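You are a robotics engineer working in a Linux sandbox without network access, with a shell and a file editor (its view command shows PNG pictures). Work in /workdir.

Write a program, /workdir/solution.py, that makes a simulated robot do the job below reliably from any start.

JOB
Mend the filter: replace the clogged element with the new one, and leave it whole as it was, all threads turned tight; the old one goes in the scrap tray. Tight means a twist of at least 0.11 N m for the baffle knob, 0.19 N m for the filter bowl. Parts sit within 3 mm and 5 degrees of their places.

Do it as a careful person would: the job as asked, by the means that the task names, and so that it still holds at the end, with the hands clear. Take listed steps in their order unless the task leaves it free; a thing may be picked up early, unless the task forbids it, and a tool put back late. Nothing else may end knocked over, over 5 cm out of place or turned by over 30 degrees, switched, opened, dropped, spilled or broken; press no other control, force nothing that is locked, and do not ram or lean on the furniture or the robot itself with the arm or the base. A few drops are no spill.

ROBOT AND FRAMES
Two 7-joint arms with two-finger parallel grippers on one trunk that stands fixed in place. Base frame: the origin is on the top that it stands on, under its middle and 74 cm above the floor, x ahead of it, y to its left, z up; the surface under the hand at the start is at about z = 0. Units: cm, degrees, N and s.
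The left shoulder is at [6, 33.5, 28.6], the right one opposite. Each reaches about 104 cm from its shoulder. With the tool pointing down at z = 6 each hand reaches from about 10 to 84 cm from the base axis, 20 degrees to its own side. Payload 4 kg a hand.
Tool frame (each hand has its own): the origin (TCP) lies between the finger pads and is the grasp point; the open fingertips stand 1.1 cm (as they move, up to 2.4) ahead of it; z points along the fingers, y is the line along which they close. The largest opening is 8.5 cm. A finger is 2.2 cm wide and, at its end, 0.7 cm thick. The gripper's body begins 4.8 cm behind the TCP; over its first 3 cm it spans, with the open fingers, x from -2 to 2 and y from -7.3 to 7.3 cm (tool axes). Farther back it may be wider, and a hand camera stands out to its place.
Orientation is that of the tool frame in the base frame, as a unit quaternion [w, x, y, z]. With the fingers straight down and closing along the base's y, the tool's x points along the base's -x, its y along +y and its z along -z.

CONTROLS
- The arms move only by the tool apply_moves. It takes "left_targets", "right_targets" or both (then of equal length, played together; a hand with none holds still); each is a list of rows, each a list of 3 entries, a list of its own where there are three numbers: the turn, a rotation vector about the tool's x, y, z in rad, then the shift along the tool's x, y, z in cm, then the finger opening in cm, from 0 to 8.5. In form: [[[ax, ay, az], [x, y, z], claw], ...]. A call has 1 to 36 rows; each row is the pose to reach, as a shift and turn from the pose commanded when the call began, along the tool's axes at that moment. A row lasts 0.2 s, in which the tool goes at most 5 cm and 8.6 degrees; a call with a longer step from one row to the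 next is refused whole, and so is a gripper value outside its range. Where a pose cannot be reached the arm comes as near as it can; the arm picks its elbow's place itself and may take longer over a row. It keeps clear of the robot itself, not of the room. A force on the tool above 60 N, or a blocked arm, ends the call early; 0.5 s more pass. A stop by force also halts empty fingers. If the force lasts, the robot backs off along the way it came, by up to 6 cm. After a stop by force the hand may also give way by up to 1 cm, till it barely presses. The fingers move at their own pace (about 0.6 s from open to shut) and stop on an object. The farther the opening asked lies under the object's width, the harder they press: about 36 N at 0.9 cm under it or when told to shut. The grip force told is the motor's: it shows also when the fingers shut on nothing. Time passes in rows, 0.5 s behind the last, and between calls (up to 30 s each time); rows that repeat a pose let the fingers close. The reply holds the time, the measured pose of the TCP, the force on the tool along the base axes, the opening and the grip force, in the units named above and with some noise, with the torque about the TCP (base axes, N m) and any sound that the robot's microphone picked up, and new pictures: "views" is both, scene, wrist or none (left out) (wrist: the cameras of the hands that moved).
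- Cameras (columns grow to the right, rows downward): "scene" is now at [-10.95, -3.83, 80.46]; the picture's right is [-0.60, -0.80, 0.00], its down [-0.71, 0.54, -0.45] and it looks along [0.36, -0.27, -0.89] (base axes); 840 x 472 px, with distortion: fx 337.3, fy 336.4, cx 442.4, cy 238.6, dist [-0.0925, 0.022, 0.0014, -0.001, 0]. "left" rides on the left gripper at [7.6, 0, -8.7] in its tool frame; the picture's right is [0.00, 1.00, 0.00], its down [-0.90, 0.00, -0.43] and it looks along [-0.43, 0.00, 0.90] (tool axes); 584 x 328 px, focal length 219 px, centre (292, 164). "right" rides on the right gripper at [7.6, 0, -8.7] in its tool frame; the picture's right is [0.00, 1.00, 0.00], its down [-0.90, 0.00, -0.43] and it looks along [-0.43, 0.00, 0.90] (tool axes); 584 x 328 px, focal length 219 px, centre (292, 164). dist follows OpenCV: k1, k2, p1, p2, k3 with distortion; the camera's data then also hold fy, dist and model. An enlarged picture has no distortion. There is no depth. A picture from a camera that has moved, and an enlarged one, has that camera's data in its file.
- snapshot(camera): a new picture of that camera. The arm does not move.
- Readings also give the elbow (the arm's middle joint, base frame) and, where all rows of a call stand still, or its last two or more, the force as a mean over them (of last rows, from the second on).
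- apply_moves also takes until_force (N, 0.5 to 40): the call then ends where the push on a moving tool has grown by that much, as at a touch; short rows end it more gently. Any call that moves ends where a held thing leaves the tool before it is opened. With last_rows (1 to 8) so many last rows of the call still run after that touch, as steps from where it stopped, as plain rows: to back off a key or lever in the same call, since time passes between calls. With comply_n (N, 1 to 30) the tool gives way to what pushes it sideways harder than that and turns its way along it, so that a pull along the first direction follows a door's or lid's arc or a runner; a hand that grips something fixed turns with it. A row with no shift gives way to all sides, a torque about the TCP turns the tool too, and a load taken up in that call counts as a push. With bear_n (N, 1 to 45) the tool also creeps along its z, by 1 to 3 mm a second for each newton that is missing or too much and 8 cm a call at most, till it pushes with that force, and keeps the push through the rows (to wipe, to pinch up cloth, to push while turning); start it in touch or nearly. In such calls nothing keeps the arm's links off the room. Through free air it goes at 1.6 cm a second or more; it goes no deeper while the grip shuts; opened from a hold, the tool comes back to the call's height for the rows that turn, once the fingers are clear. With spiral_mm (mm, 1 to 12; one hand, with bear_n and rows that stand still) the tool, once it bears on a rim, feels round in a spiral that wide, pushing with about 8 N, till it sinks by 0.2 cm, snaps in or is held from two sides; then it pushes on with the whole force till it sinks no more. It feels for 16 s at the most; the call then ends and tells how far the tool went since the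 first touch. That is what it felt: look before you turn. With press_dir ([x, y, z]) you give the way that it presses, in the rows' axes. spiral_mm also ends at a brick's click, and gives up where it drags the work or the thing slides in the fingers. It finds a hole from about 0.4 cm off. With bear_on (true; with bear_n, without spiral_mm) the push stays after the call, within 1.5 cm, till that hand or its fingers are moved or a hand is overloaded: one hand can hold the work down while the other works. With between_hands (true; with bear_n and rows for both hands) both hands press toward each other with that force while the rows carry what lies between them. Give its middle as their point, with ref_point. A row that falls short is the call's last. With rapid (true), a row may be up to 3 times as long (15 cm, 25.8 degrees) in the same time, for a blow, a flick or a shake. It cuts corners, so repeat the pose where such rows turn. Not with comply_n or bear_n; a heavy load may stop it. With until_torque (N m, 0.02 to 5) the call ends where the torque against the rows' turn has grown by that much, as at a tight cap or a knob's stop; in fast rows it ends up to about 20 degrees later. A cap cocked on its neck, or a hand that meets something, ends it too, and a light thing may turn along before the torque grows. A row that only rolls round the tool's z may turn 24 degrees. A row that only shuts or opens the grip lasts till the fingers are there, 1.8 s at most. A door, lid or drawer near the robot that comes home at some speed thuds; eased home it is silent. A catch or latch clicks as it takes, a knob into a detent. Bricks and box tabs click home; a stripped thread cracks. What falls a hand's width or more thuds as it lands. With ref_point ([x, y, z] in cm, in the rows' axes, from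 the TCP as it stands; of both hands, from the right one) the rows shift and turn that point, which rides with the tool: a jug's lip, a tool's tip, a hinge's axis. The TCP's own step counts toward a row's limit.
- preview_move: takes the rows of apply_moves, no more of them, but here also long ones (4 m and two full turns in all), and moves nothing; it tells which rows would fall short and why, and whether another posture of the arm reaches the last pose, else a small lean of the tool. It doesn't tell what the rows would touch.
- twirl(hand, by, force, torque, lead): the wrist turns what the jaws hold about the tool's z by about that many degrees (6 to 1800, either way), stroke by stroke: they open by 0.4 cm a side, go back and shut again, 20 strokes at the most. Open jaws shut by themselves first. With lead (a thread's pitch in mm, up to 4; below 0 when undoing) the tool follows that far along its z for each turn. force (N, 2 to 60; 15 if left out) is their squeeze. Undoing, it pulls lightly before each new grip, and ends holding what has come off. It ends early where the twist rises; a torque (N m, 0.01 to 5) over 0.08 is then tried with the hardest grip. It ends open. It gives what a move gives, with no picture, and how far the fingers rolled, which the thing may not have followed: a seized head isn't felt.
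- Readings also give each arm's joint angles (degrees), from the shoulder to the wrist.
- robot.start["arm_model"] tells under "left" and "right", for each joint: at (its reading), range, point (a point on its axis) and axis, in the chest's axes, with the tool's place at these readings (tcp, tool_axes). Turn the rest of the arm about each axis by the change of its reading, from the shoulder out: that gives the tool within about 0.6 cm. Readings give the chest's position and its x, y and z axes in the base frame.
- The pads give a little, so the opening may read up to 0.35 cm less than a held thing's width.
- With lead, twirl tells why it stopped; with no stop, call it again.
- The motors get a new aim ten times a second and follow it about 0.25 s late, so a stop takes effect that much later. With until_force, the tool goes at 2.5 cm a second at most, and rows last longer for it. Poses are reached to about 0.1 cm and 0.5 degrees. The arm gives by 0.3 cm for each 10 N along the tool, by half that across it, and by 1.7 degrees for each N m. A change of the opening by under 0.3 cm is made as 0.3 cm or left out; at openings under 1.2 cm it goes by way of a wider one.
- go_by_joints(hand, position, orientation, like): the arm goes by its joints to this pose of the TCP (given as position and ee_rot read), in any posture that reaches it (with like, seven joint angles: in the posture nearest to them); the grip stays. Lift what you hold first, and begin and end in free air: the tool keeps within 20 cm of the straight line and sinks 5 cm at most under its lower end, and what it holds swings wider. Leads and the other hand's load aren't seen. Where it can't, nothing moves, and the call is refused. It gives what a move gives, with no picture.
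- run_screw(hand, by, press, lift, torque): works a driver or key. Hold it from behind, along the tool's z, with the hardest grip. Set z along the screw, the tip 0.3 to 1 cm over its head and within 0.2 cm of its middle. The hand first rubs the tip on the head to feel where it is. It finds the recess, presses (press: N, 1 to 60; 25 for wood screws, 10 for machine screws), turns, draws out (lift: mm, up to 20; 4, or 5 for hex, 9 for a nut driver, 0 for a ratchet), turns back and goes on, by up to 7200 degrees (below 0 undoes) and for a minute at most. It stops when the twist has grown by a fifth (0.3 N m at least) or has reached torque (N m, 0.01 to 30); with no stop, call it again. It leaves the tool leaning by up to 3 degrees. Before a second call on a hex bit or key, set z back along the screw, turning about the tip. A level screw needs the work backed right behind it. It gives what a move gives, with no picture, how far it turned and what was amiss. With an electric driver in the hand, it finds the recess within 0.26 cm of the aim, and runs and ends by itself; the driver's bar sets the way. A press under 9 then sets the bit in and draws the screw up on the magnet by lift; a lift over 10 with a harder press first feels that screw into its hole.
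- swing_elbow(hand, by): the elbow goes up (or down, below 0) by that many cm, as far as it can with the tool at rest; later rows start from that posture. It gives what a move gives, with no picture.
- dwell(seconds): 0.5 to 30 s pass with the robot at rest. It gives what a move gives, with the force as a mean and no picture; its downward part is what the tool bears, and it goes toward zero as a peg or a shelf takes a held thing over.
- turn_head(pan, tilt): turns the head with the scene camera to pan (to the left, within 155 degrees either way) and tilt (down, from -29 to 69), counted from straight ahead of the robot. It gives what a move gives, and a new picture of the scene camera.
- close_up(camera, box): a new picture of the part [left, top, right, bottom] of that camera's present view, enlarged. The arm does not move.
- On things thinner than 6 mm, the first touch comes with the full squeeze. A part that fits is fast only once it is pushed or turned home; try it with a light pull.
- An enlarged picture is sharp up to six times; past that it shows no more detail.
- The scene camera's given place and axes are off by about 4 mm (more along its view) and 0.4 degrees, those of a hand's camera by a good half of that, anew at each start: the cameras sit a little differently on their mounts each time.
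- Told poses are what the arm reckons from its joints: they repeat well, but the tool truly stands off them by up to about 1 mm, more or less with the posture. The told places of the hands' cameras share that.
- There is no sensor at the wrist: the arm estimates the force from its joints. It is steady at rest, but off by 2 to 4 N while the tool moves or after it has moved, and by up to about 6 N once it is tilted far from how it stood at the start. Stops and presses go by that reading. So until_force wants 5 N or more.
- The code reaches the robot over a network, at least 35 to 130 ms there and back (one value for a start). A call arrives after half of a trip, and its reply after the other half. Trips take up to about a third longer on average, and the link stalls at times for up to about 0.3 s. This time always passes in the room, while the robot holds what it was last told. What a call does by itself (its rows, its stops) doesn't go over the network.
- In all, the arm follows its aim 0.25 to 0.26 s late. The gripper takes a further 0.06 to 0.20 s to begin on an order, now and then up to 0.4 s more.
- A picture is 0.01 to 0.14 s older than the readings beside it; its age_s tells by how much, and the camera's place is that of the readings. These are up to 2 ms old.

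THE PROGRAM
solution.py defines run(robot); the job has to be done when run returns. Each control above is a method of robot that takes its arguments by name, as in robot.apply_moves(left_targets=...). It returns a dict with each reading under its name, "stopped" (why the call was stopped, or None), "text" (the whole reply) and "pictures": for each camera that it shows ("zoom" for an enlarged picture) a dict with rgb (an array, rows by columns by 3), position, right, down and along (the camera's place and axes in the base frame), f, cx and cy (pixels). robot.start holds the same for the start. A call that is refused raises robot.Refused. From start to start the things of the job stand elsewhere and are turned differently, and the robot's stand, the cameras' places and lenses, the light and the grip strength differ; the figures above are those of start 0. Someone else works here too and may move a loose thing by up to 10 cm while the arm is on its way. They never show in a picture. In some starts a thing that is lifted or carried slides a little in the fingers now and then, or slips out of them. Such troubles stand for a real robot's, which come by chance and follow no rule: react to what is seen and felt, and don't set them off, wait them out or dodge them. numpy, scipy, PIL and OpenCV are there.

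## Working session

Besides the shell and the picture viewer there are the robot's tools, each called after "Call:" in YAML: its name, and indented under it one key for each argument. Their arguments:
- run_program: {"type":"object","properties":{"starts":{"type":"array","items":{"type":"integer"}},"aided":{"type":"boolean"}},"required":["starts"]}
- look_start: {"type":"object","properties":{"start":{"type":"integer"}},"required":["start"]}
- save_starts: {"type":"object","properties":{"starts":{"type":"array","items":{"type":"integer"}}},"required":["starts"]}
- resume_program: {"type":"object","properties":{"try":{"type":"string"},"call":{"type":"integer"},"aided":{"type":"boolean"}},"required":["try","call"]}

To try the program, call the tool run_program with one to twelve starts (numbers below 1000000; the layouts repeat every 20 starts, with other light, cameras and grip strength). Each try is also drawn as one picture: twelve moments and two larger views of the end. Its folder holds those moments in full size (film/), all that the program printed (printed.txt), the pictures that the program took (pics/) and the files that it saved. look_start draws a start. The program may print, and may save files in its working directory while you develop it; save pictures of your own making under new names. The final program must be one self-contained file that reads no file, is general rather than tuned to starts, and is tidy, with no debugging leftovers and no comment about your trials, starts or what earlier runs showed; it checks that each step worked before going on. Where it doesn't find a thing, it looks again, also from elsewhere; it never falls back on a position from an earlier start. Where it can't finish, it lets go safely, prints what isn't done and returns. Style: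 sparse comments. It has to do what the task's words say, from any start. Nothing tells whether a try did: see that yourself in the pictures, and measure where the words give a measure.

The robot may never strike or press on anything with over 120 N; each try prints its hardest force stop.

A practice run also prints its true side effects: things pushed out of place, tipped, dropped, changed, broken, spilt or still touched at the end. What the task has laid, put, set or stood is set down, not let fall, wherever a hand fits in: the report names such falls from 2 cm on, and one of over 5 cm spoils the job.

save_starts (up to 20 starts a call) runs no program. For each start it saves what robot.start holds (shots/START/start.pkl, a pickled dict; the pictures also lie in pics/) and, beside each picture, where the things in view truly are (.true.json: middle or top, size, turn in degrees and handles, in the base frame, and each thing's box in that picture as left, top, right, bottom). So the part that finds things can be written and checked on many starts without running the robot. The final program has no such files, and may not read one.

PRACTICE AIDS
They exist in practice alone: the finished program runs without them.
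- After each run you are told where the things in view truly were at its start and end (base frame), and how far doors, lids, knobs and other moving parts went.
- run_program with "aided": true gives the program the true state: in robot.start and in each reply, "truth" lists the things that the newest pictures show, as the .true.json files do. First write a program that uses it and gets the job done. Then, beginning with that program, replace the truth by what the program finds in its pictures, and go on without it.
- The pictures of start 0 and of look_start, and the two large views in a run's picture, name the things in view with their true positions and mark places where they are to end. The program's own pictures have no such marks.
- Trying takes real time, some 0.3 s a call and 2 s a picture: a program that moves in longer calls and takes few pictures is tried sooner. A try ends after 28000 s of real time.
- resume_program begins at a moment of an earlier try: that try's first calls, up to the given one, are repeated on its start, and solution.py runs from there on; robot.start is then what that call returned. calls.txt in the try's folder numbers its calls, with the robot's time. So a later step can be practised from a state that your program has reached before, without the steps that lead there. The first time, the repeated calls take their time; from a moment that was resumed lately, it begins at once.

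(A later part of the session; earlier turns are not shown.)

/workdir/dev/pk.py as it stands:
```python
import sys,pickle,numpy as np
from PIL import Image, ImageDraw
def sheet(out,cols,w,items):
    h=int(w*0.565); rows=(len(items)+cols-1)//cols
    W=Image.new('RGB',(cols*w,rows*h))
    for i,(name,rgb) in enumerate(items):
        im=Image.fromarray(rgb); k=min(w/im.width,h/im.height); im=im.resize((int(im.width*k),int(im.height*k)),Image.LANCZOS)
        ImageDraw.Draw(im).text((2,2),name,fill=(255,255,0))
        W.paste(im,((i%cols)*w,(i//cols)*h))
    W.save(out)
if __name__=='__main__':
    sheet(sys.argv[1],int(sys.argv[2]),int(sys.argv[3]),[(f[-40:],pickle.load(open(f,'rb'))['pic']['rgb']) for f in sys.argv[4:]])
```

View /tmp/s.png

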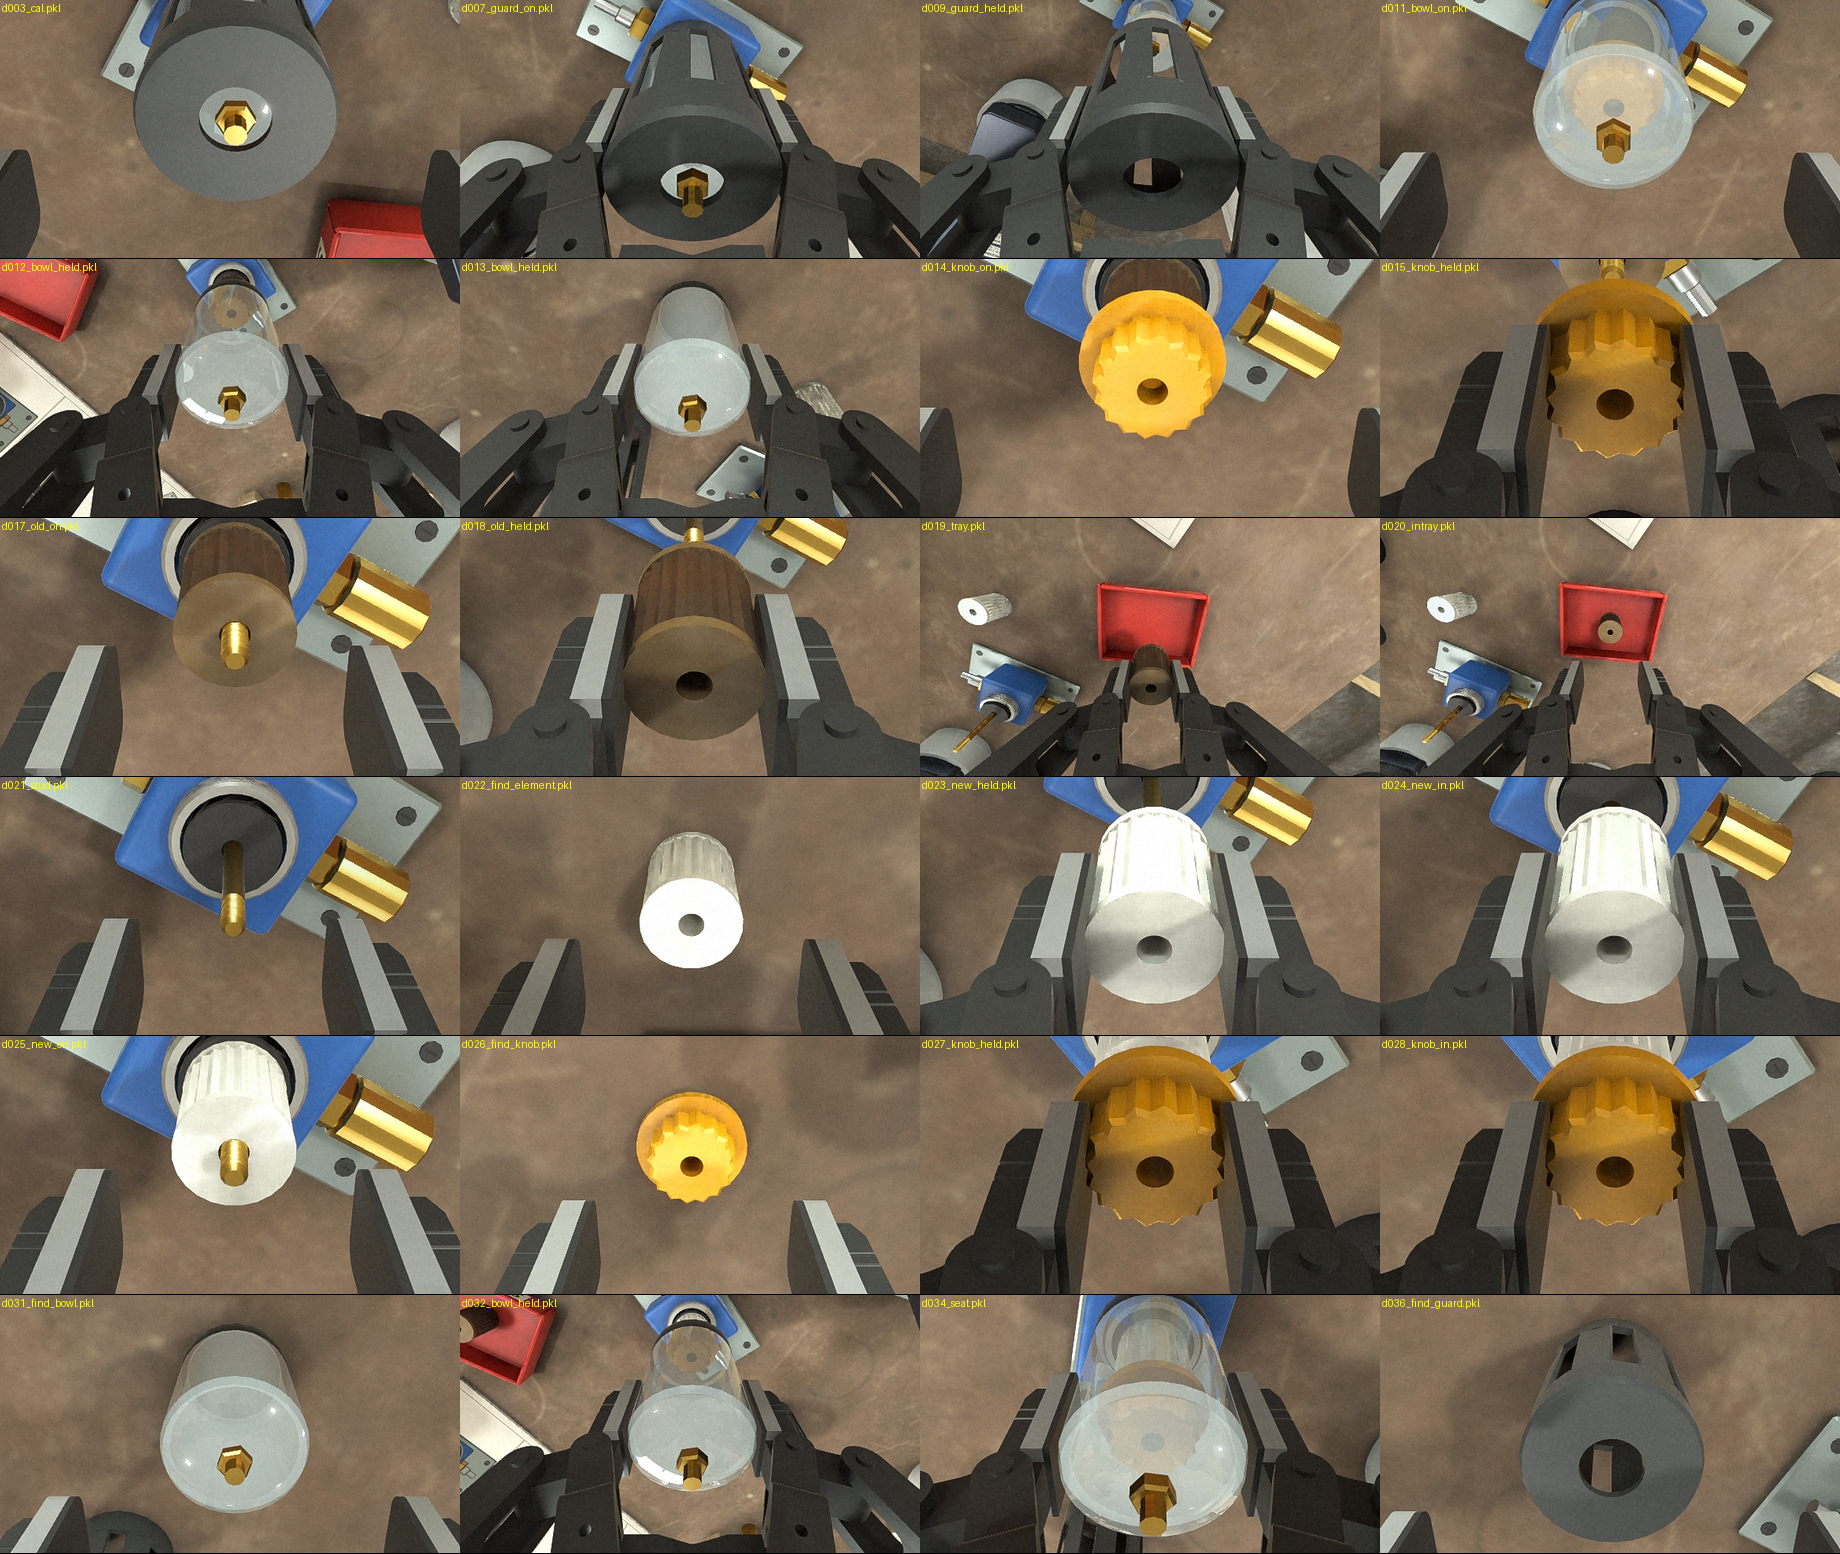

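```bash
cd /workdir && cat > /tmp/a.py <<'E'
import pickle,glob
for s in (18,):
  for f in sorted(glob.glob(f'runs/008_start{s}/d*.pkl')):
    d=pickle.load(open(f,'rb'))
    print(f[-22:],[ (t['centre'],t['yaw']) for t in d['truth'] if t['name']=='filter bowl'], end='; ')
d=pickle.load(open('runs/008_start3/d003_cal.pkl','rb')); print({k:v for k,v in d['pic'].items() if k!='rgb'},d['pic']['rgb'].shape,d['pic']['rgb'].dtype, d['p'])
d=pickle.load(open('runs/008_start3/d001_head.pkl','rb')); print({k:v for k,v in d['pic'].items() if k!='rgb'})
E
python3 /tmp/a.py; grep -A3 "^set" runs/008_start18/printed.txt | sed -n 5,8p | cut -c1-200; cd runs; python3 ../dev/pk.py /tmp/s.png 2 840 008_start*/d002*
```

```text
_start18/d001_head.pkl [([16.0, -2.0, 9.2], -90.0)]; tart18/d002_survey.pkl [([16.0, -2.0, 9.2], -90.0)]; 8_start18/d003_cal.pkl [([16.0, -2.0, 9.2], -90.0)]; 8_start18/d004_cal.pkl [([16.0, -2.0, 9.2], -90.0)]; 8_start18/d005_cal.pkl [([16.0, -2.0, 9.2], -90.0)]; 8_start18/d006_cal.pkl [([16.0, -2.0, 9.2], -90.0)]; rt18/d007_guard_on.pkl [([16.0, -2.0, 9.2], -90.0)]; t18/d008_guard_pop.pkl [([16.0, -2.0, 9.2], -90.0)]; 18/d009_guard_held.pkl [([16.0, -2.0, 9.2], -90.0)]; 18/d010_guard_held.pkl [([16.0, -2.0, 9.2], -90.0)]; art18/d011_bowl_on.pkl [([16.0, -2.0, 9.2], -90.0)]; t18/d012_bowl_held.pkl [([16.0, -2.1, 17.9], 99.0)]; t18/d013_bowl_held.pkl [([26.8, 21.0, 5.5], -26.0)]; art18/d014_knob_on.pkl [([26.2, 22.2, 4.6], -24.0)]; t18/d015_knob_held.pkl [([26.2, 22.2, 4.6], -24.0)]; t18/d016_knob_held.pkl [([26.2, 22.2, 4.6], -24.0)]; tart18/d017_old_on.pkl [([26.2, 22.2, 4.6], -24.0)]; rt18/d018_old_held.pkl [([26.2, 22.2, 4.6], -24.0)]; _start18/d019_tray.pkl [([26.2, 22.2, 4.6], -24.0)]; tart18/d020_intray.pkl [([26.2, 22.2, 4.6], -24.0)]; _start18/d021_stud.pkl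 [([26.2, 22.2, 4.6], -24.0)]; /d022_find_element.pkl [([26.2, 22.2, 4.6], -24.0)]; rt18/d023_new_held.pkl [([26.2, 22.2, 4.6], -24.0)]; tart18/d024_new_in.pkl [([26.2, 22.2, 4.6], -24.0)]; tart18/d025_new_on.pkl [([26.2, 22.2, 4.6], -24.0)]; t18/d026_find_knob.pkl [([26.2, 22.2, 4.6], -24.0)]; t18/d027_knob_held.pkl [([26.2, 22.2, 4.6], -24.0)]; art18/d028_knob_in.pkl [([26.2, 22.2, 4.6], -24.0)]; _start18/d029_seat.pkl [([26.2, 22.2, 4.6], -24.0)]; _start18/d030_seat.pkl [([26.2, 22.2, 4.6], -24.0)]; t18/d031_find_bowl.pkl [([26.2, 22.2, 4.6], -24.0)]; t18/d032_bowl_held.pkl [([15.8, -2.0, 17.0], 100.0)]; art18/d033_bowl_in.pkl [([16.0, -2.0, 9.6], 100.0)]; _start18/d034_seat.pkl [([16.0, -2.0, 9.4], 96.0)]; _start18/d035_seat.pkl [([16.0, -2.0, 9.4], 54.0)]; 18/d036_find_guard.pkl [([16.0, -2.0, 9.4], 53.0)]; 18/d037_guard_held.pkl [([16.0, -2.0, 9.4], 53.0)]; rt18/d038_guard_in.pkl [([16.0, -2.0, 9.4], 53.0)]; 8/d039_guard_loose.pkl [([16.0, -2.0, 9.4], 53.0)]; 8_start18/d040_end.pkl [([16.0, -2.0, 9.4], 53.0)]; {'position': array([17.16, -0.48, 25.81]), 'right': array([ 0.8644,  0.5027, -0.0096]), 'down': array([ 0.4585, -0.7802,  0.4255]), 'along': array([ 0.2064, -0.3722, -0.905 ]), 'f': 676.8, 'cx': 288.9, 'cy': 99.0, 'age_s': 0.044} (328, 584, 3) uint8 [20.88 -6.94 17.12]
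{'position': array([-9.990e+00,  1.000e-02,  8.017e+01]), 'right': array([ 0.001, -1.   ,  0.   ]), 'down': array([-9.129e-01, -9.000e-04, -4.081e-01]), 'along': array([ 4.081e-01,  4.000e-04, -9.129e-01]), 'f': 344.6, 'cx': 442.4, 'cy': 238.6, 'fy': 343.6, 'dist': array([-0.0925,  0.022 ,  0.0014, -0.001 ,  0.    ]), 'model': 'radial', 'age_s': 0.025}
--
set      t=83.5 p=[26.98 20.98  5.79] e=[0. 0. 0.] yaw=-150.0 l=0.0 j7=-66.1 F=[0.2 0.1 1.5] Tz=0.16 w=4.75 g=38.6 stopped in row 6 (right hand): the force on the tool changed by as much as was asked;
carry    t=87.5 p=[16.   -2.09 14.49] e=[ 0.   -0.09 -0.01] yaw=-150.0 l=0.0 j7=-74.1 F=[ 0.  -1.1  1.3] Tz=0.09 w=7.56 g=0.1 
grip     t=91.0 p=[16.01 -1.96 12.45] e=[0.01 0.04 0.15] yaw=-232.9 l=-0.2 j7=-117.3 F=[-0.7 -0.1  2.2] Tz=-0.07 w=2.56 g=38.3 
```

View /tmp/s.png

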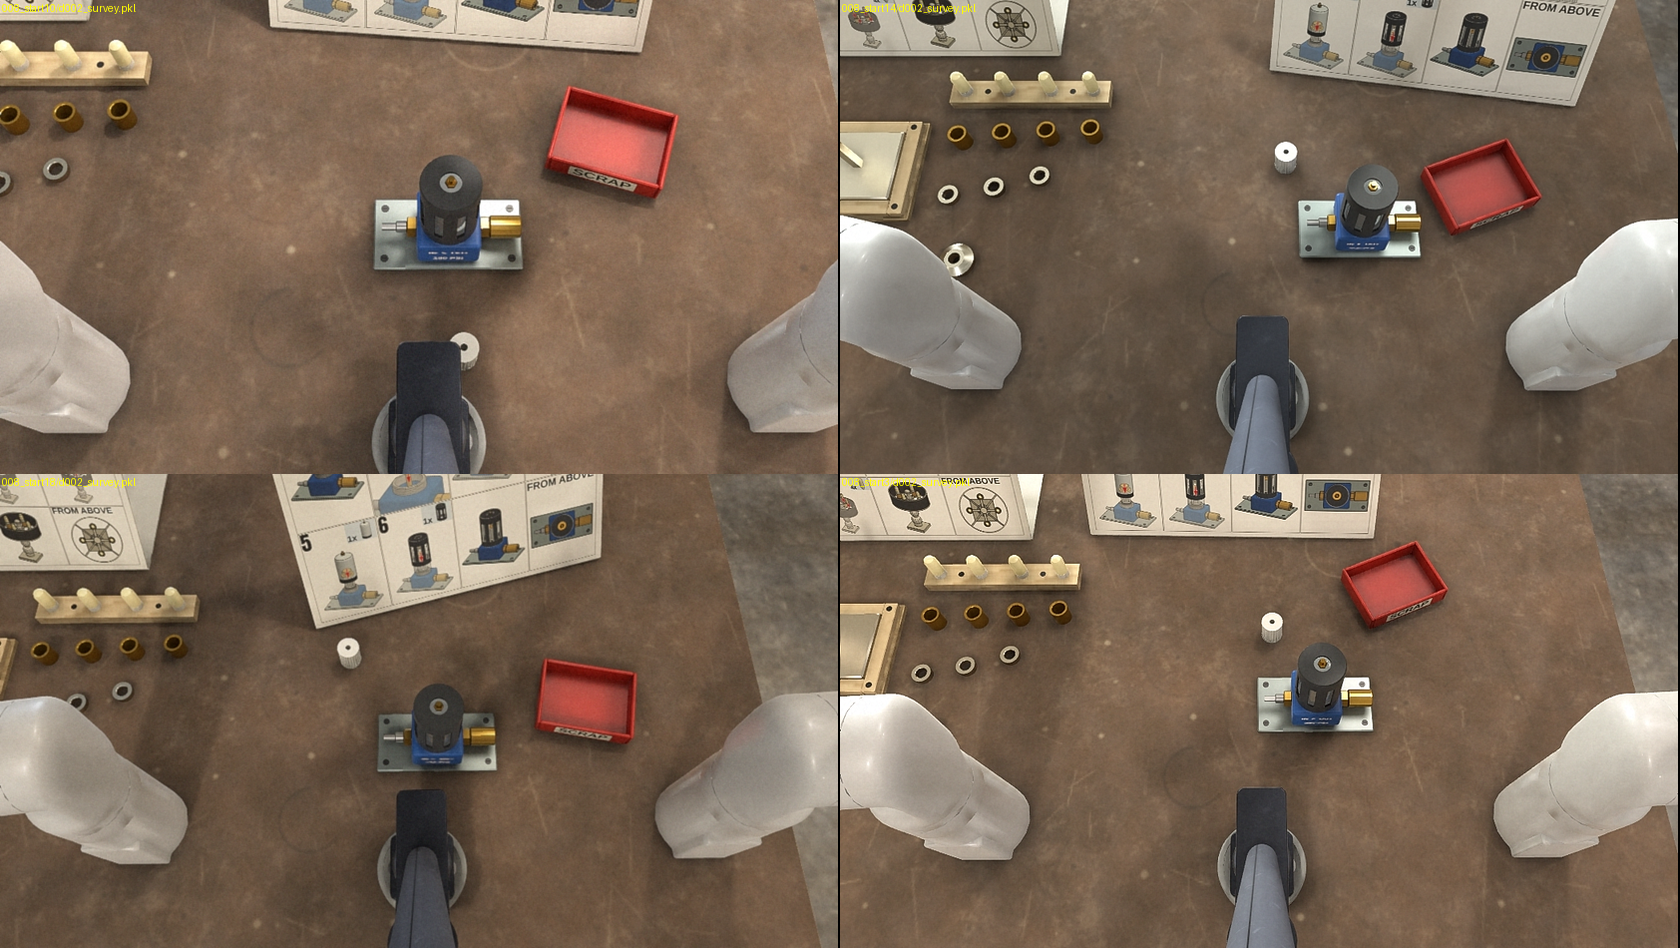

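```bash
cd /workdir && ls && ls dev runs && cat dev/lib1.py && cat dev/e6.py
```

```text
dev
pics
runs
shots
solution.py
start0
dev:
e1.py
e2.py
e3.py
e4.py
e5.py
e6.py
lib0.py
lib1.py
pk.py
sheet.py

runs:
002_start0
003_start4
004_start4
005_start4
006_start4
007_start10
007_start18
008_start10
008_start14
008_start18
008_start3
import numpy as np, pickle, json
from scipy.spatial.transform import Rotation as Rot
np.set_printoptions(precision=2, suppress=True, linewidth=200)
DOWN = np.diag([-1.0, 1.0, -1.0])
def attitude(yaw, lean=0.0):
    return Rot.from_euler('z', yaw, degrees=True).as_matrix() @ DOWN @ Rot.from_euler('y', lean, degrees=True).as_matrix()
class Arm:
    def __init__(s, robot, hand):
        s.r=robot; s.h=hand; s.side=1 if hand=='left' else -1
        s.last=robot.start; s.truth={}; s.grip=8.5; s.sync(); s.n=0
        for t in robot.start.get('truth',[]): s.truth[t['name']]=t
    def take(s,r):
        if 'left_position' in r: s.last=r
        for t in r.get('truth', []) or []: s.truth[t['name']] = t
        return r
    @property
    def p(s): return np.array(s.last[s.h+'_position'],float)
    @property
    def R(s):
        q=s.last[s.h+'_ee_rot']; return Rot.from_quat([q[1],q[2],q[3],q[0]]).as_matrix()
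    @property
    def F(s): return np.array(s.last[s.h+'_wrist_force'])
    @property
    def T(s): return np.array(s.last[s.h+'_wrist_torque'])
    @property
    def w(s): return s.last[s.h+'_gripper_width']
    @property
    def j7(s): return s.last[s.h+'_joint angles'][6]
    def mid_yaw(s,p):
        az=np.degrees(np.arctan2(p[1]-s.side*33.5,p[0]-6))
        return az+s.side*170
    def angles(s,R):
        yaw=np.degrees(np.arctan2(-R[0,1],R[1,1])); M=attitude(yaw).T@R
        guess=s.mid_yaw(s.p)-s.side*s.j7
        return yaw+360*np.round((guess-yaw)/360), np.degrees(np.arctan2(M[0,2],M[2,2]))
    def sync(s):
        s.cp,s.cR=s.p,s.R; s.yaw,s.lean=s.angles(s.cR)
    def show(s,tag=''):
        r=s.last; y,l=s.angles(s.R)
        ex=[x for x in r['text'].split('\n') if not x.startswith(('left_','right_','time','chest','head pan','right joints','left joints','stopped'))]
        print(f"{tag:8s} t={r['time']:.1f} p={s.p} e={s.p-s.cp} yaw={y:.1f} l={l:.1f} j7={s.j7} F={s.F} Tz={s.T[2]} w={s.w} g={r[s.h+'_finger_force']}", (r['stopped'] or '')[:90], *ex)
    def play(s,poses,views='none',**kw):
        rows=[[Rot.from_matrix(s.cR.T@attitude(y,l)).as_rotvec().tolist(),(s.cR.T@(np.asarray(p,float)-s.cp)).tolist(),float(g)] for p,y,l,g in poses]
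        r=s.take(s.r.apply_moves(**{s.h+'_targets':rows},views=views,**kw))
        p,y,l,g=poses[-1]; s.grip=g
        if r['stopped'] or 'bear_n' in kw or 'comply_n' in kw or 'short' in r['text']: s.sync()
        else: s.cp,s.cR,s.yaw,s.lean=np.array(p,float),attitude(y,l),y,l
        return r
    def line(s,a,b,step=4.5,ang=8.0):
        d=np.linalg.norm(np.subtract(b[0],a[0]))
        if d<1e-6 and abs(b[2]-a[2])<1e-6 and abs(a[2])<1e-6 and ang==8.0: ang=23.5
        n=max(1,int(np.ceil(max(d/step,np.hypot(b[1]-a[1],b[2]-a[2])/ang))))
        return [(np.array(a[0])+(np.subtract(b[0],a[0]))*k/n,a[1]+(b[1]-a[1])*k/n,a[2]+(b[2]-a[2])*k/n,b[3]) for k in range(1,n+1)]
    def go(s,p=None,yaw=None,lean=None,grip=None,step=4.5,ang=8.0,via=(),hold=0,**kw):
        goal=(s.cp if p is None else np.array(p,float),s.yaw if yaw is None else yaw,s.lean if lean is None else lean,s.grip if grip is None else grip)
        a=(s.cp,s.yaw,s.lean,s.grip); poses=[]
        for b in list(via)+[goal]:
            poses+=s.line(a,b,step,ang); a=b
        poses+=[poses[-1]]*hold
        for i in range(0,len(poses),36):
            r=s.play(poses[i:i+36],**kw)
            if r['stopped']: break
        return r
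    def keep(s,r,tag):
        s.n+=1
        for c,pic in r['pictures'].items():
            pickle.dump(dict(pic=pic,truth=r.get('truth'),p=s.p,R=s.R,w=s.w,tag=tag,cam=c),open(f'd{s.n:03d}_{tag}.pkl','wb'))
        return r
    def snap(s,tag,c=None): return s.keep(s.take(s.r.snapshot(camera=c or s.h)),tag)
    def zoom(s,tag,P,half):
        R=s.R; pos=s.p+R@[7.6,0,-8.7]; d=R.T@(np.asarray(P)-pos)
        z=d@[-0.431,0,0.902]; u=292+218.7*d[1]/z; v=164+218.7*(d@[-0.902,0,-0.431])/z; k=218.7*half/z
        return s.keep(s.take(s.r.close_up(camera=s.h,box=[int(max(0,u-k*1.78)),int(max(0,v-k)),int(min(584,u+k*1.78)),int(min(328,v+k))])),tag)
    def tr(s,name):
        t=s.truth.get(name); print('    T',name, t and (t['centre'],t['yaw'],t['tilt'],t['foot_top_z']))
def unscrew(a,xy,z,shut,opn,pitch,name,probe=0):
    mid=a.mid_yaw(xy); y0,y1=mid-150,mid+150
    y0=a.yaw-a.j7-160; y1=min(y0+320,-25 if xy[0]<19 else 999)
    total=0
    for k in range(14):
        P=np.array([*xy,z]); rows=[]
        if k: rows+=[(P,a.yaw,0,shut),(P,a.yaw,0,opn)]
        rows+=a.line((P,a.yaw,0,opn),(P,y0,0,opn))
        rows+=[(P,y0,0,shut)]
        ys=y0
        if k==0 and probe:
            a.play(rows); rows=[]; a.show('grip')
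            for i in range(probe):
                ys+=4; a.play([(P,ys,0,shut)]); a.show('probe')
        rows+=a.line((P,ys,0,shut),(P,y1,0,shut))
        z+=pitch*(y1-y0)/360; total+=y1-y0
        rows+=[(np.array([*xy,z+0.27]),y1,0,shut)]
        a.play(rows); a.show(f'undo{total:.0f}')
        if a.p[2]>z+0.16 or a.last['stopped']: break
    return total,z
def screw(a,xy,shut,opn,pitch,name,total,torque):
    y1=a.yaw-a.j7-160; y0=min(y1+320,-25 if xy[0]<19 else 999)
    z=a.p[2]; done=0
    for k in range(14):
        P=np.array([*xy,z]); rows=[]
        if k:
            rows+=[(a.cp,a.yaw,0,opn),(P,a.yaw,0,opn)]
            rows+=a.line((P,a.yaw,0,opn),(P,y0,0,opn))+[(P,y0,0,shut)]
            a.play(rows); rows=[]
        ys=a.yaw; Q=P-[0,0,0.2]
        fast=done+ys-y1<total-330
        rows+=[(Q,ys,0,shut)]+a.line((Q,ys,0,shut),(Q,y1,0,shut),ang=23.5 if fast else 12)
        a.play(rows,**({} if fast else dict(until_torque=0.1))); done+=ys-a.yaw; a.show(f'do{done:.0f}')
        z=a.p[2]
        if a.last['stopped']:
            a.zoom('seat',[*xy,z-1],4); a.tr(name)
            for i in range(14):
                a.play([(a.cp,a.yaw-3,0,shut)]); a.show('probe')
                if a.T[2]>torque: break
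            a.zoom('seat',[*xy,z-1],4); a.tr(name)
            break
def carry(a,xy,z,yaw=None,lean=0,top=24):
    yaw=a.yaw if yaw is None else yaw
    up=(np.array([*a.cp[:2],max(top,a.cp[2])]),a.yaw,a.lean,a.grip)
    over=(np.array([*xy,top]),yaw,lean,a.grip)
    a.go([*xy,z],yaw,lean,via=[up,over]); a.show('carry')
def setdown(a,z,opn):
    a.go([*a.cp[:2],z-0.8],step=0.25,until_force=5); a.show('set')
    a.go(grip=opn)
def run(robot):
    L=Arm(robot,'left'); a=Arm(robot,'right')
    L.go([36,42,41],L.mid_yaw([36,42])-min(L.j7,140),via=[(np.array([*L.cp[:2],max(L.cp[2],36)]),L.yaw,0,8.5)]); L.show('away')
    a.take(L.last); a.go([min(a.cp[0],38),a.cp[1],42])
    q=Rot.from_matrix(attitude(-150)).as_quat()
    a.take(robot.go_by_joints(hand='right',position=[36,-14,38],orientation=[q[3],q[0],q[1],q[2]],like=[10,10,-30,90,8,80,-20])); a.sync(); a.show('home'); print(a.last['right_joint angles'])
    a.keep(a.take(robot.turn_head(pan=0,tilt=66)),'head')
    a.keep(a.take(robot.close_up(camera='scene',box=[230,140,650,380])),'survey')
    xy=np.array(a.truth['bowl guard']['centre'][:2])
    obs=[(xy,8),(np.array(a.truth['new element']['centre'][:2]),2),(np.array(a.truth['scrap tray'].get('top',a.truth['scrap tray'].get('centre'))[:2]),7),(np.zeros(2),6),(np.array([6,33.]),9)]
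    obs+=[(xy+[dx,35],3) for dx in (5,10,15,20)]+[(xy+[26,dy],3) for dy in range(-25,26,5)]
    spots=[]
    for k in range(3):
        best=max(((min(min(np.hypot(*(np.array([x,y])-c))-r for c,r in obs),9)-0.05*np.hypot(x-xy[0],y-xy[1]),x,y) for x in range(12,40) for y in range(-14,28) if np.hypot(x-6,y+33.5)>30))
        spots.append(np.array(best[1:],float)); obs.append((spots[-1],3))
    print('spots',spots)
    SG,SB,SK=spots
    Y=-150
    for yaw,z in ((-60,17),(-240,17),(Y,22),(Y,16)):
        a.go([*xy,z],yaw); a.show('cal'); a.zoom('cal',[*xy,13],3.6)
    a.go([*xy,10.3],step=2); a.show('at')
    a.go(grip=4.6); a.zoom('guard_on',[*xy,10],5.5)
    a.go([*xy,12.3],step=0.3); a.show('pop'); a.zoom('guard_pop',a.p,5.5); a.tr('bowl guard')
    a.go([*xy,21.5],step=1.2); a.show('lift'); a.zoom('guard_held',a.p,5.5); a.tr('bowl guard')
    carry(a,SG,6.6,top=21.5); a.zoom('guard_held',a.p,5.5); a.tr('bowl guard'); setdown(a,5.7,8.5)
    carry(a,xy,16,top=17); a.zoom('bowl_on',[*xy,12],4); a.go([*xy,10.3],step=2,grip=6.2)
    tb,zb=unscrew(a,xy,10.3,3.8,6.0,0.2,'filter bowl',probe=8)
    a.go([*xy,19],step=1.5); a.zoom('bowl_held',a.p,5.5); a.tr('filter bowl')
    carry(a,SB,6.6,Y,top=19); a.zoom('bowl_held',a.p,5.5); a.tr('filter bowl'); setdown(a,5.7,7.5)
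    carry(a,xy,14.5,top=17); a.zoom('knob_on',[*xy,10.5],3); a.go([*xy,12.3],step=2,grip=4)
    tk,zk=unscrew(a,xy,12.3,1.6,3.7,0.1,'baffle knob',probe=8)
    a.go([*xy,17],step=1.5); a.zoom('knob_held',a.p+[0,0,-2],2.5); a.tr('baffle knob')
    carry(a,SK,3.6,Y,top=17); a.zoom('knob_held',a.p+[0,0,-2],2.5); a.tr('baffle knob'); setdown(a,2.7,4.5)
    carry(a,xy,13.5,top=15); a.zoom('old_on',[*xy,9.6],3); a.go([*xy,9.8],step=2,grip=4.5); a.go(grip=2.5); a.show('old')
    a.go([*xy,16.5],step=1.2); a.show('old up'); a.zoom('old_held',a.p+[0,0,-2],3); a.tr('clogged element')
    tr=np.array(a.truth['scrap tray'].get('top',a.truth['scrap tray'].get('centre'))[:2])
    d=tr-[6,-33.5]; az=np.degrees(np.arctan2(d[1],d[0])); lean=0 if np.hypot(*d)>28 else -25
    ty=az-180 if lean else Y
    carry(a,tr,13,ty,lean,top=17); a.snap('tray'); a.tr('scrap tray'); a.tr('clogged element')
    tr=np.array(a.truth['scrap tray'].get('top',a.truth['scrap tray'].get('centre'))[:2])
    a.go([*(tr+(d/np.hypot(*d)*1.0 if lean else 0)),5.4]); setdown(a,4.0,4.0); a.go([*a.cp[:2],14]); a.snap('intray'); a.tr('clogged element')
    carry(a,xy,14,Y,top=15); a.zoom('stud',[*xy,9],3.5)
    def pick(name,z,opn,shut,yaw,zl,half):
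        for k in range(3):
            P=np.array(a.truth[name]['centre'])
            a.grip=opn
            carry(a,P[:2],zl,yaw,top=17); a.zoom('find_'+name.split()[-1],P,half); a.tr(name)
            if np.hypot(*(np.array(a.truth[name]['centre'])-P)[:2])<1: break
        P=np.array(a.truth[name]['centre'])
        a.go([*P[:2],z],step=2); a.show('at'); a.go(grip=shut); a.show('pick')
    pick('new element',3.8,5,2.5,-180,8,4)
    carry(a,xy,15.2,Y,top=16.5); a.zoom('new_held',a.p+[0,0,-2],3); a.tr('new element')
    c=np.array(a.truth['new element']['centre']); off=(c-a.p); print('off',off)
    a.go([*xy,12.5],step=0.3,until_force=5); a.show('on stud'); a.zoom('new_in',a.p+[0,0,-2],3); a.tr('new element')
    if a.last['stopped']:
        a.play([(a.cp,a.yaw,0,a.grip)]*2,bear_n=8,spiral_mm=3); a.show('spiral')
    a.go([*a.cp[:2],9.3],step=0.5,until_force=8); a.show('seated'); a.go(grip=4.5); a.go([*xy,14]); a.zoom('new_on',[*xy,9.6],3); a.tr('new element')
    y0=min(a.yaw-a.j7+160,-25 if xy[0]<19 else 999)
    pick('baffle knob',2.7,4.5,1.6,Y,7,4)
    carry(a,xy,14.2,y0,top=16); a.zoom('knob_held',a.p+[0,0,-2],2.5); a.tr('baffle knob')
    a.go([*xy,12.3],step=0.2,until_force=5); a.show('on stud'); a.zoom('knob_in',a.p+[0,0,-2],2.5); a.tr('baffle knob')
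    screw(a,xy,1.6,3.7,0.1,'baffle knob',tk-320,0.35)
    a.go(grip=4.5)
    pick('filter bowl',5.7,7.5,3.8,Y,13,5)
    carry(a,xy,18,y0,top=19); a.zoom('bowl_held',a.p,5.5); a.tr('filter bowl')
    a.go([*xy,10.3],step=0.5,until_force=6); a.show('on neck'); a.zoom('bowl_in',a.p,5.5); a.tr('filter bowl')
    screw(a,xy,3.8,6.0,0.2,'filter bowl',tb-320,0.5)
    a.go(grip=7.5)
    pick('bowl guard',5.7,8.5,4.6,Y,13,5)
    carry(a,xy,20.5,Y,top=21); a.zoom('guard_held',a.p,5.5); a.tr('bowl guard')
    a.go([*xy,10.0],step=0.5,until_force=10); a.show('guard on'); a.zoom('guard_in',a.p,5.5); a.tr('bowl guard')
    a.go(grip=8.5); a.go([*xy,17]); a.go(grip=2.8); a.zoom('guard_loose',[*xy,13],3.6); a.tr('bowl guard')
    a.go([*xy,14.5],step=0.3,until_force=8); a.show('touch')
    for k in range(5):
        a.go(a.cp-[0,0,0.3]); a.show('press')
        if 'click' in a.last['text']: break
    a.go([*xy,22]); a.zoom('end',[*xy,13],3.6); a.tr('bowl guard')
```

```bash
cd /workdir && cat dev/pk.py dev/sheet.py; ls runs/008_start10; cat shots/0/pics/000_scene.true.json | head -80; cat shots/0/pics/000_scene.json
```

```text
import sys,pickle,numpy as np
from PIL import Image, ImageDraw
def sheet(out,cols,w,items):
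    h=int(w*0.565); rows=(len(items)+cols-1)//cols
    W=Image.new('RGB',(cols*w,rows*h))
    for i,(name,rgb) in enumerate(items):
        im=Image.fromarray(rgb); k=min(w/im.width,h/im.height); im=im.resize((int(im.width*k),int(im.height*k)),Image.LANCZOS)
        ImageDraw.Draw(im).text((2,2),name,fill=(255,255,0))
        W.paste(im,((i%cols)*w,(i//cols)*h))
    W.save(out)
if __name__=='__main__':
    sheet(sys.argv[1],int(sys.argv[2]),int(sys.argv[3]),[(f[-40:],pickle.load(open(f,'rb'))['pic']['rgb']) for f in sys.argv[4:]])
import sys
from PIL import Image, ImageDraw
out=sys.argv[1]; cols=int(sys.argv[2]); w=int(sys.argv[3]); fs=sys.argv[4:]
h=int(w*0.565); rows=(len(fs)+cols-1)//cols
W=Image.new('RGB',(cols*w,rows*h))
for i,f in enumerate(fs):
    im=Image.open(f).convert('RGB'); k=min(w/im.width,h/im.height); im=im.resize((int(im.width*k),int(im.height*k)),Image.LANCZOS)
    ImageDraw.Draw(im).text((2,2),'/'.join(f.split('/')[-3:]),fill=(255,255,0))
    W.paste(im,((i%cols)*w,(i//cols)*h))
W.save(out)
calls.txt
d001_head.pkl
d002_survey.pkl
d003_cal.pkl
d004_cal.pkl
d005_cal.pkl
d006_cal.pkl
d007_guard_on.pkl
d008_guard_pop.pkl
d009_guard_held.pkl
d010_guard_held.pkl
d011_bowl_on.pkl
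d012_bowl_held.pkl
d013_bowl_held.pkl
d014_knob_on.pkl
d015_knob_held.pkl
d016_knob_held.pkl
d017_old_on.pkl
d018_old_held.pkl
d019_tray.pkl
d020_intray.pkl
d021_stud.pkl
d022_find_element.pkl
d023_new_held.pkl
d024_new_in.pkl
d025_new_on.pkl
d026_find_knob.pkl
d027_knob_held.pkl
d028_knob_in.pkl
d029_seat.pkl
d030_seat.pkl
d031_find_bowl.pkl
d032_bowl_held.pkl
d033_bowl_in.pkl
d034_seat.pkl
d035_seat.pkl
d036_find_guard.pkl
d037_guard_held.pkl
d038_guard_in.pkl
d039_guard_loose.pkl
d040_end.pkl
film
film.png
pics
printed.txt
solution.py
{"time_s": 0.0, "things": [{"name": "new element", "centre": [40.1, 0.9, 1.8], "size": [2.8, 2.8, 3.6], "yaw": -91.0, "tilt": 0, "foot_top_z": [0.0, 3.6], "box": [305, 237, 320, 252]}, {"name": "filter bowl", "centre": [26.0, -2.0, 9.2], "size": [4.9, 4.9, 9.2], "yaw": -90.0, "tilt": 0, "foot_top_z": [4.6, 13.8], "box": [331, 258, 354, 283]}, {"name": "bowl guard", "centre": [26.0, -2.0, 8.8], "size": [5.7, 5.7, 8.4], "yaw": -90.0, "tilt": 0, "foot_top_z": [4.6, 13.0], "box": [323, 250, 357, 287]}, {"name": "scrap tray", "top": [12.7, -3.9, 0.4], "size": [10.4, 7.4], "yaw": -112.0}, {"name": "leaflet", "centre": [57.7, -5.3, 13.3], "size": [42.0, 19.3, 26.5], "yaw": -86.0, "tilt": 0, "foot_top_z": [0.0, 26.5], "box": [172, 76, 383, 258]}, {"name": "push-in bulb", "centre": [45.5, 33.1, 3.2], "size": [1.7, 1.7, 5.0], "yaw": -90.0, "tilt": 0, "foot_top_z": [0.7, 5.7], "box": [178, 292, 194, 303]}, {"name": "socket sleeve", "centre": [39.4, 32.8, 1.3], "size": [2.4, 2.4, 2.5], "yaw": -90.0, "tilt": 0, "foot_top_z": [0.0, 2.5], "box": [192, 312, 208, 325]}, {"name": "push-in bulb", "centre": [45.5, 38.9, 3.2], "size": [1.7, 1.7, 5.0], "yaw": -90.0, "tilt": 0, "foot_top_z": [0.7, 5.7], "box": [155, 305, 172, 316]}, {"name": "socket sleeve", "centre":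 [39.1, 38.6, 1.3], "size": [2.4, 2.4, 2.5], "yaw": -90.0, "tilt": 0, "foot_top_z": [0.0, 2.5], "box": [171, 327, 187, 339]}, {"name": "push-in bulb", "centre": [45.5, 44.7, 3.2], "size": [1.7, 1.7, 5.0], "yaw": -90.0, "tilt": 0, "foot_top_z": [0.7, 5.7], "box": [132, 319, 151, 330]}, {"name": "spacer ring", "centre": [33.2, 39.1, 0.5], "size": [2.5, 2.5, 0.9], "yaw": -90.0, "tilt": 0, "foot_top_z": [0.0, 0.9], "box": [180, 349, 194, 362]}]}{"position": [-10.95, -3.83, 80.46], "right": [-0.6046, -0.7965, 0.0], "down": [-0.7113, 0.5399, -0.45], "along": [0.3585, -0.2721, -0.893], "f": 337.3, "cx": 442.4, "cy": 238.6, "fy": 336.4, "dist": [-0.0925, 0.022, 0.0014, -0.001, 0], "model": "radial", "age_s": 0.021}
```

```bash
cd /workdir && python3 dev/pk.py /tmp/a.png 4 480 runs/008_start10/d0{01,02,03,04,05,06,07,08,09,10,11,12,13,14,15,16,17,18,19,20}_*.pkl && python3 dev/pk.py /tmp/b.png 4 480 runs/008_start10/d0{21,22,23,24,25,26,27,28,29,30,31,32,33,34,35,36,37,38,39,40}_*.pkl
```

```text
(no output)
```

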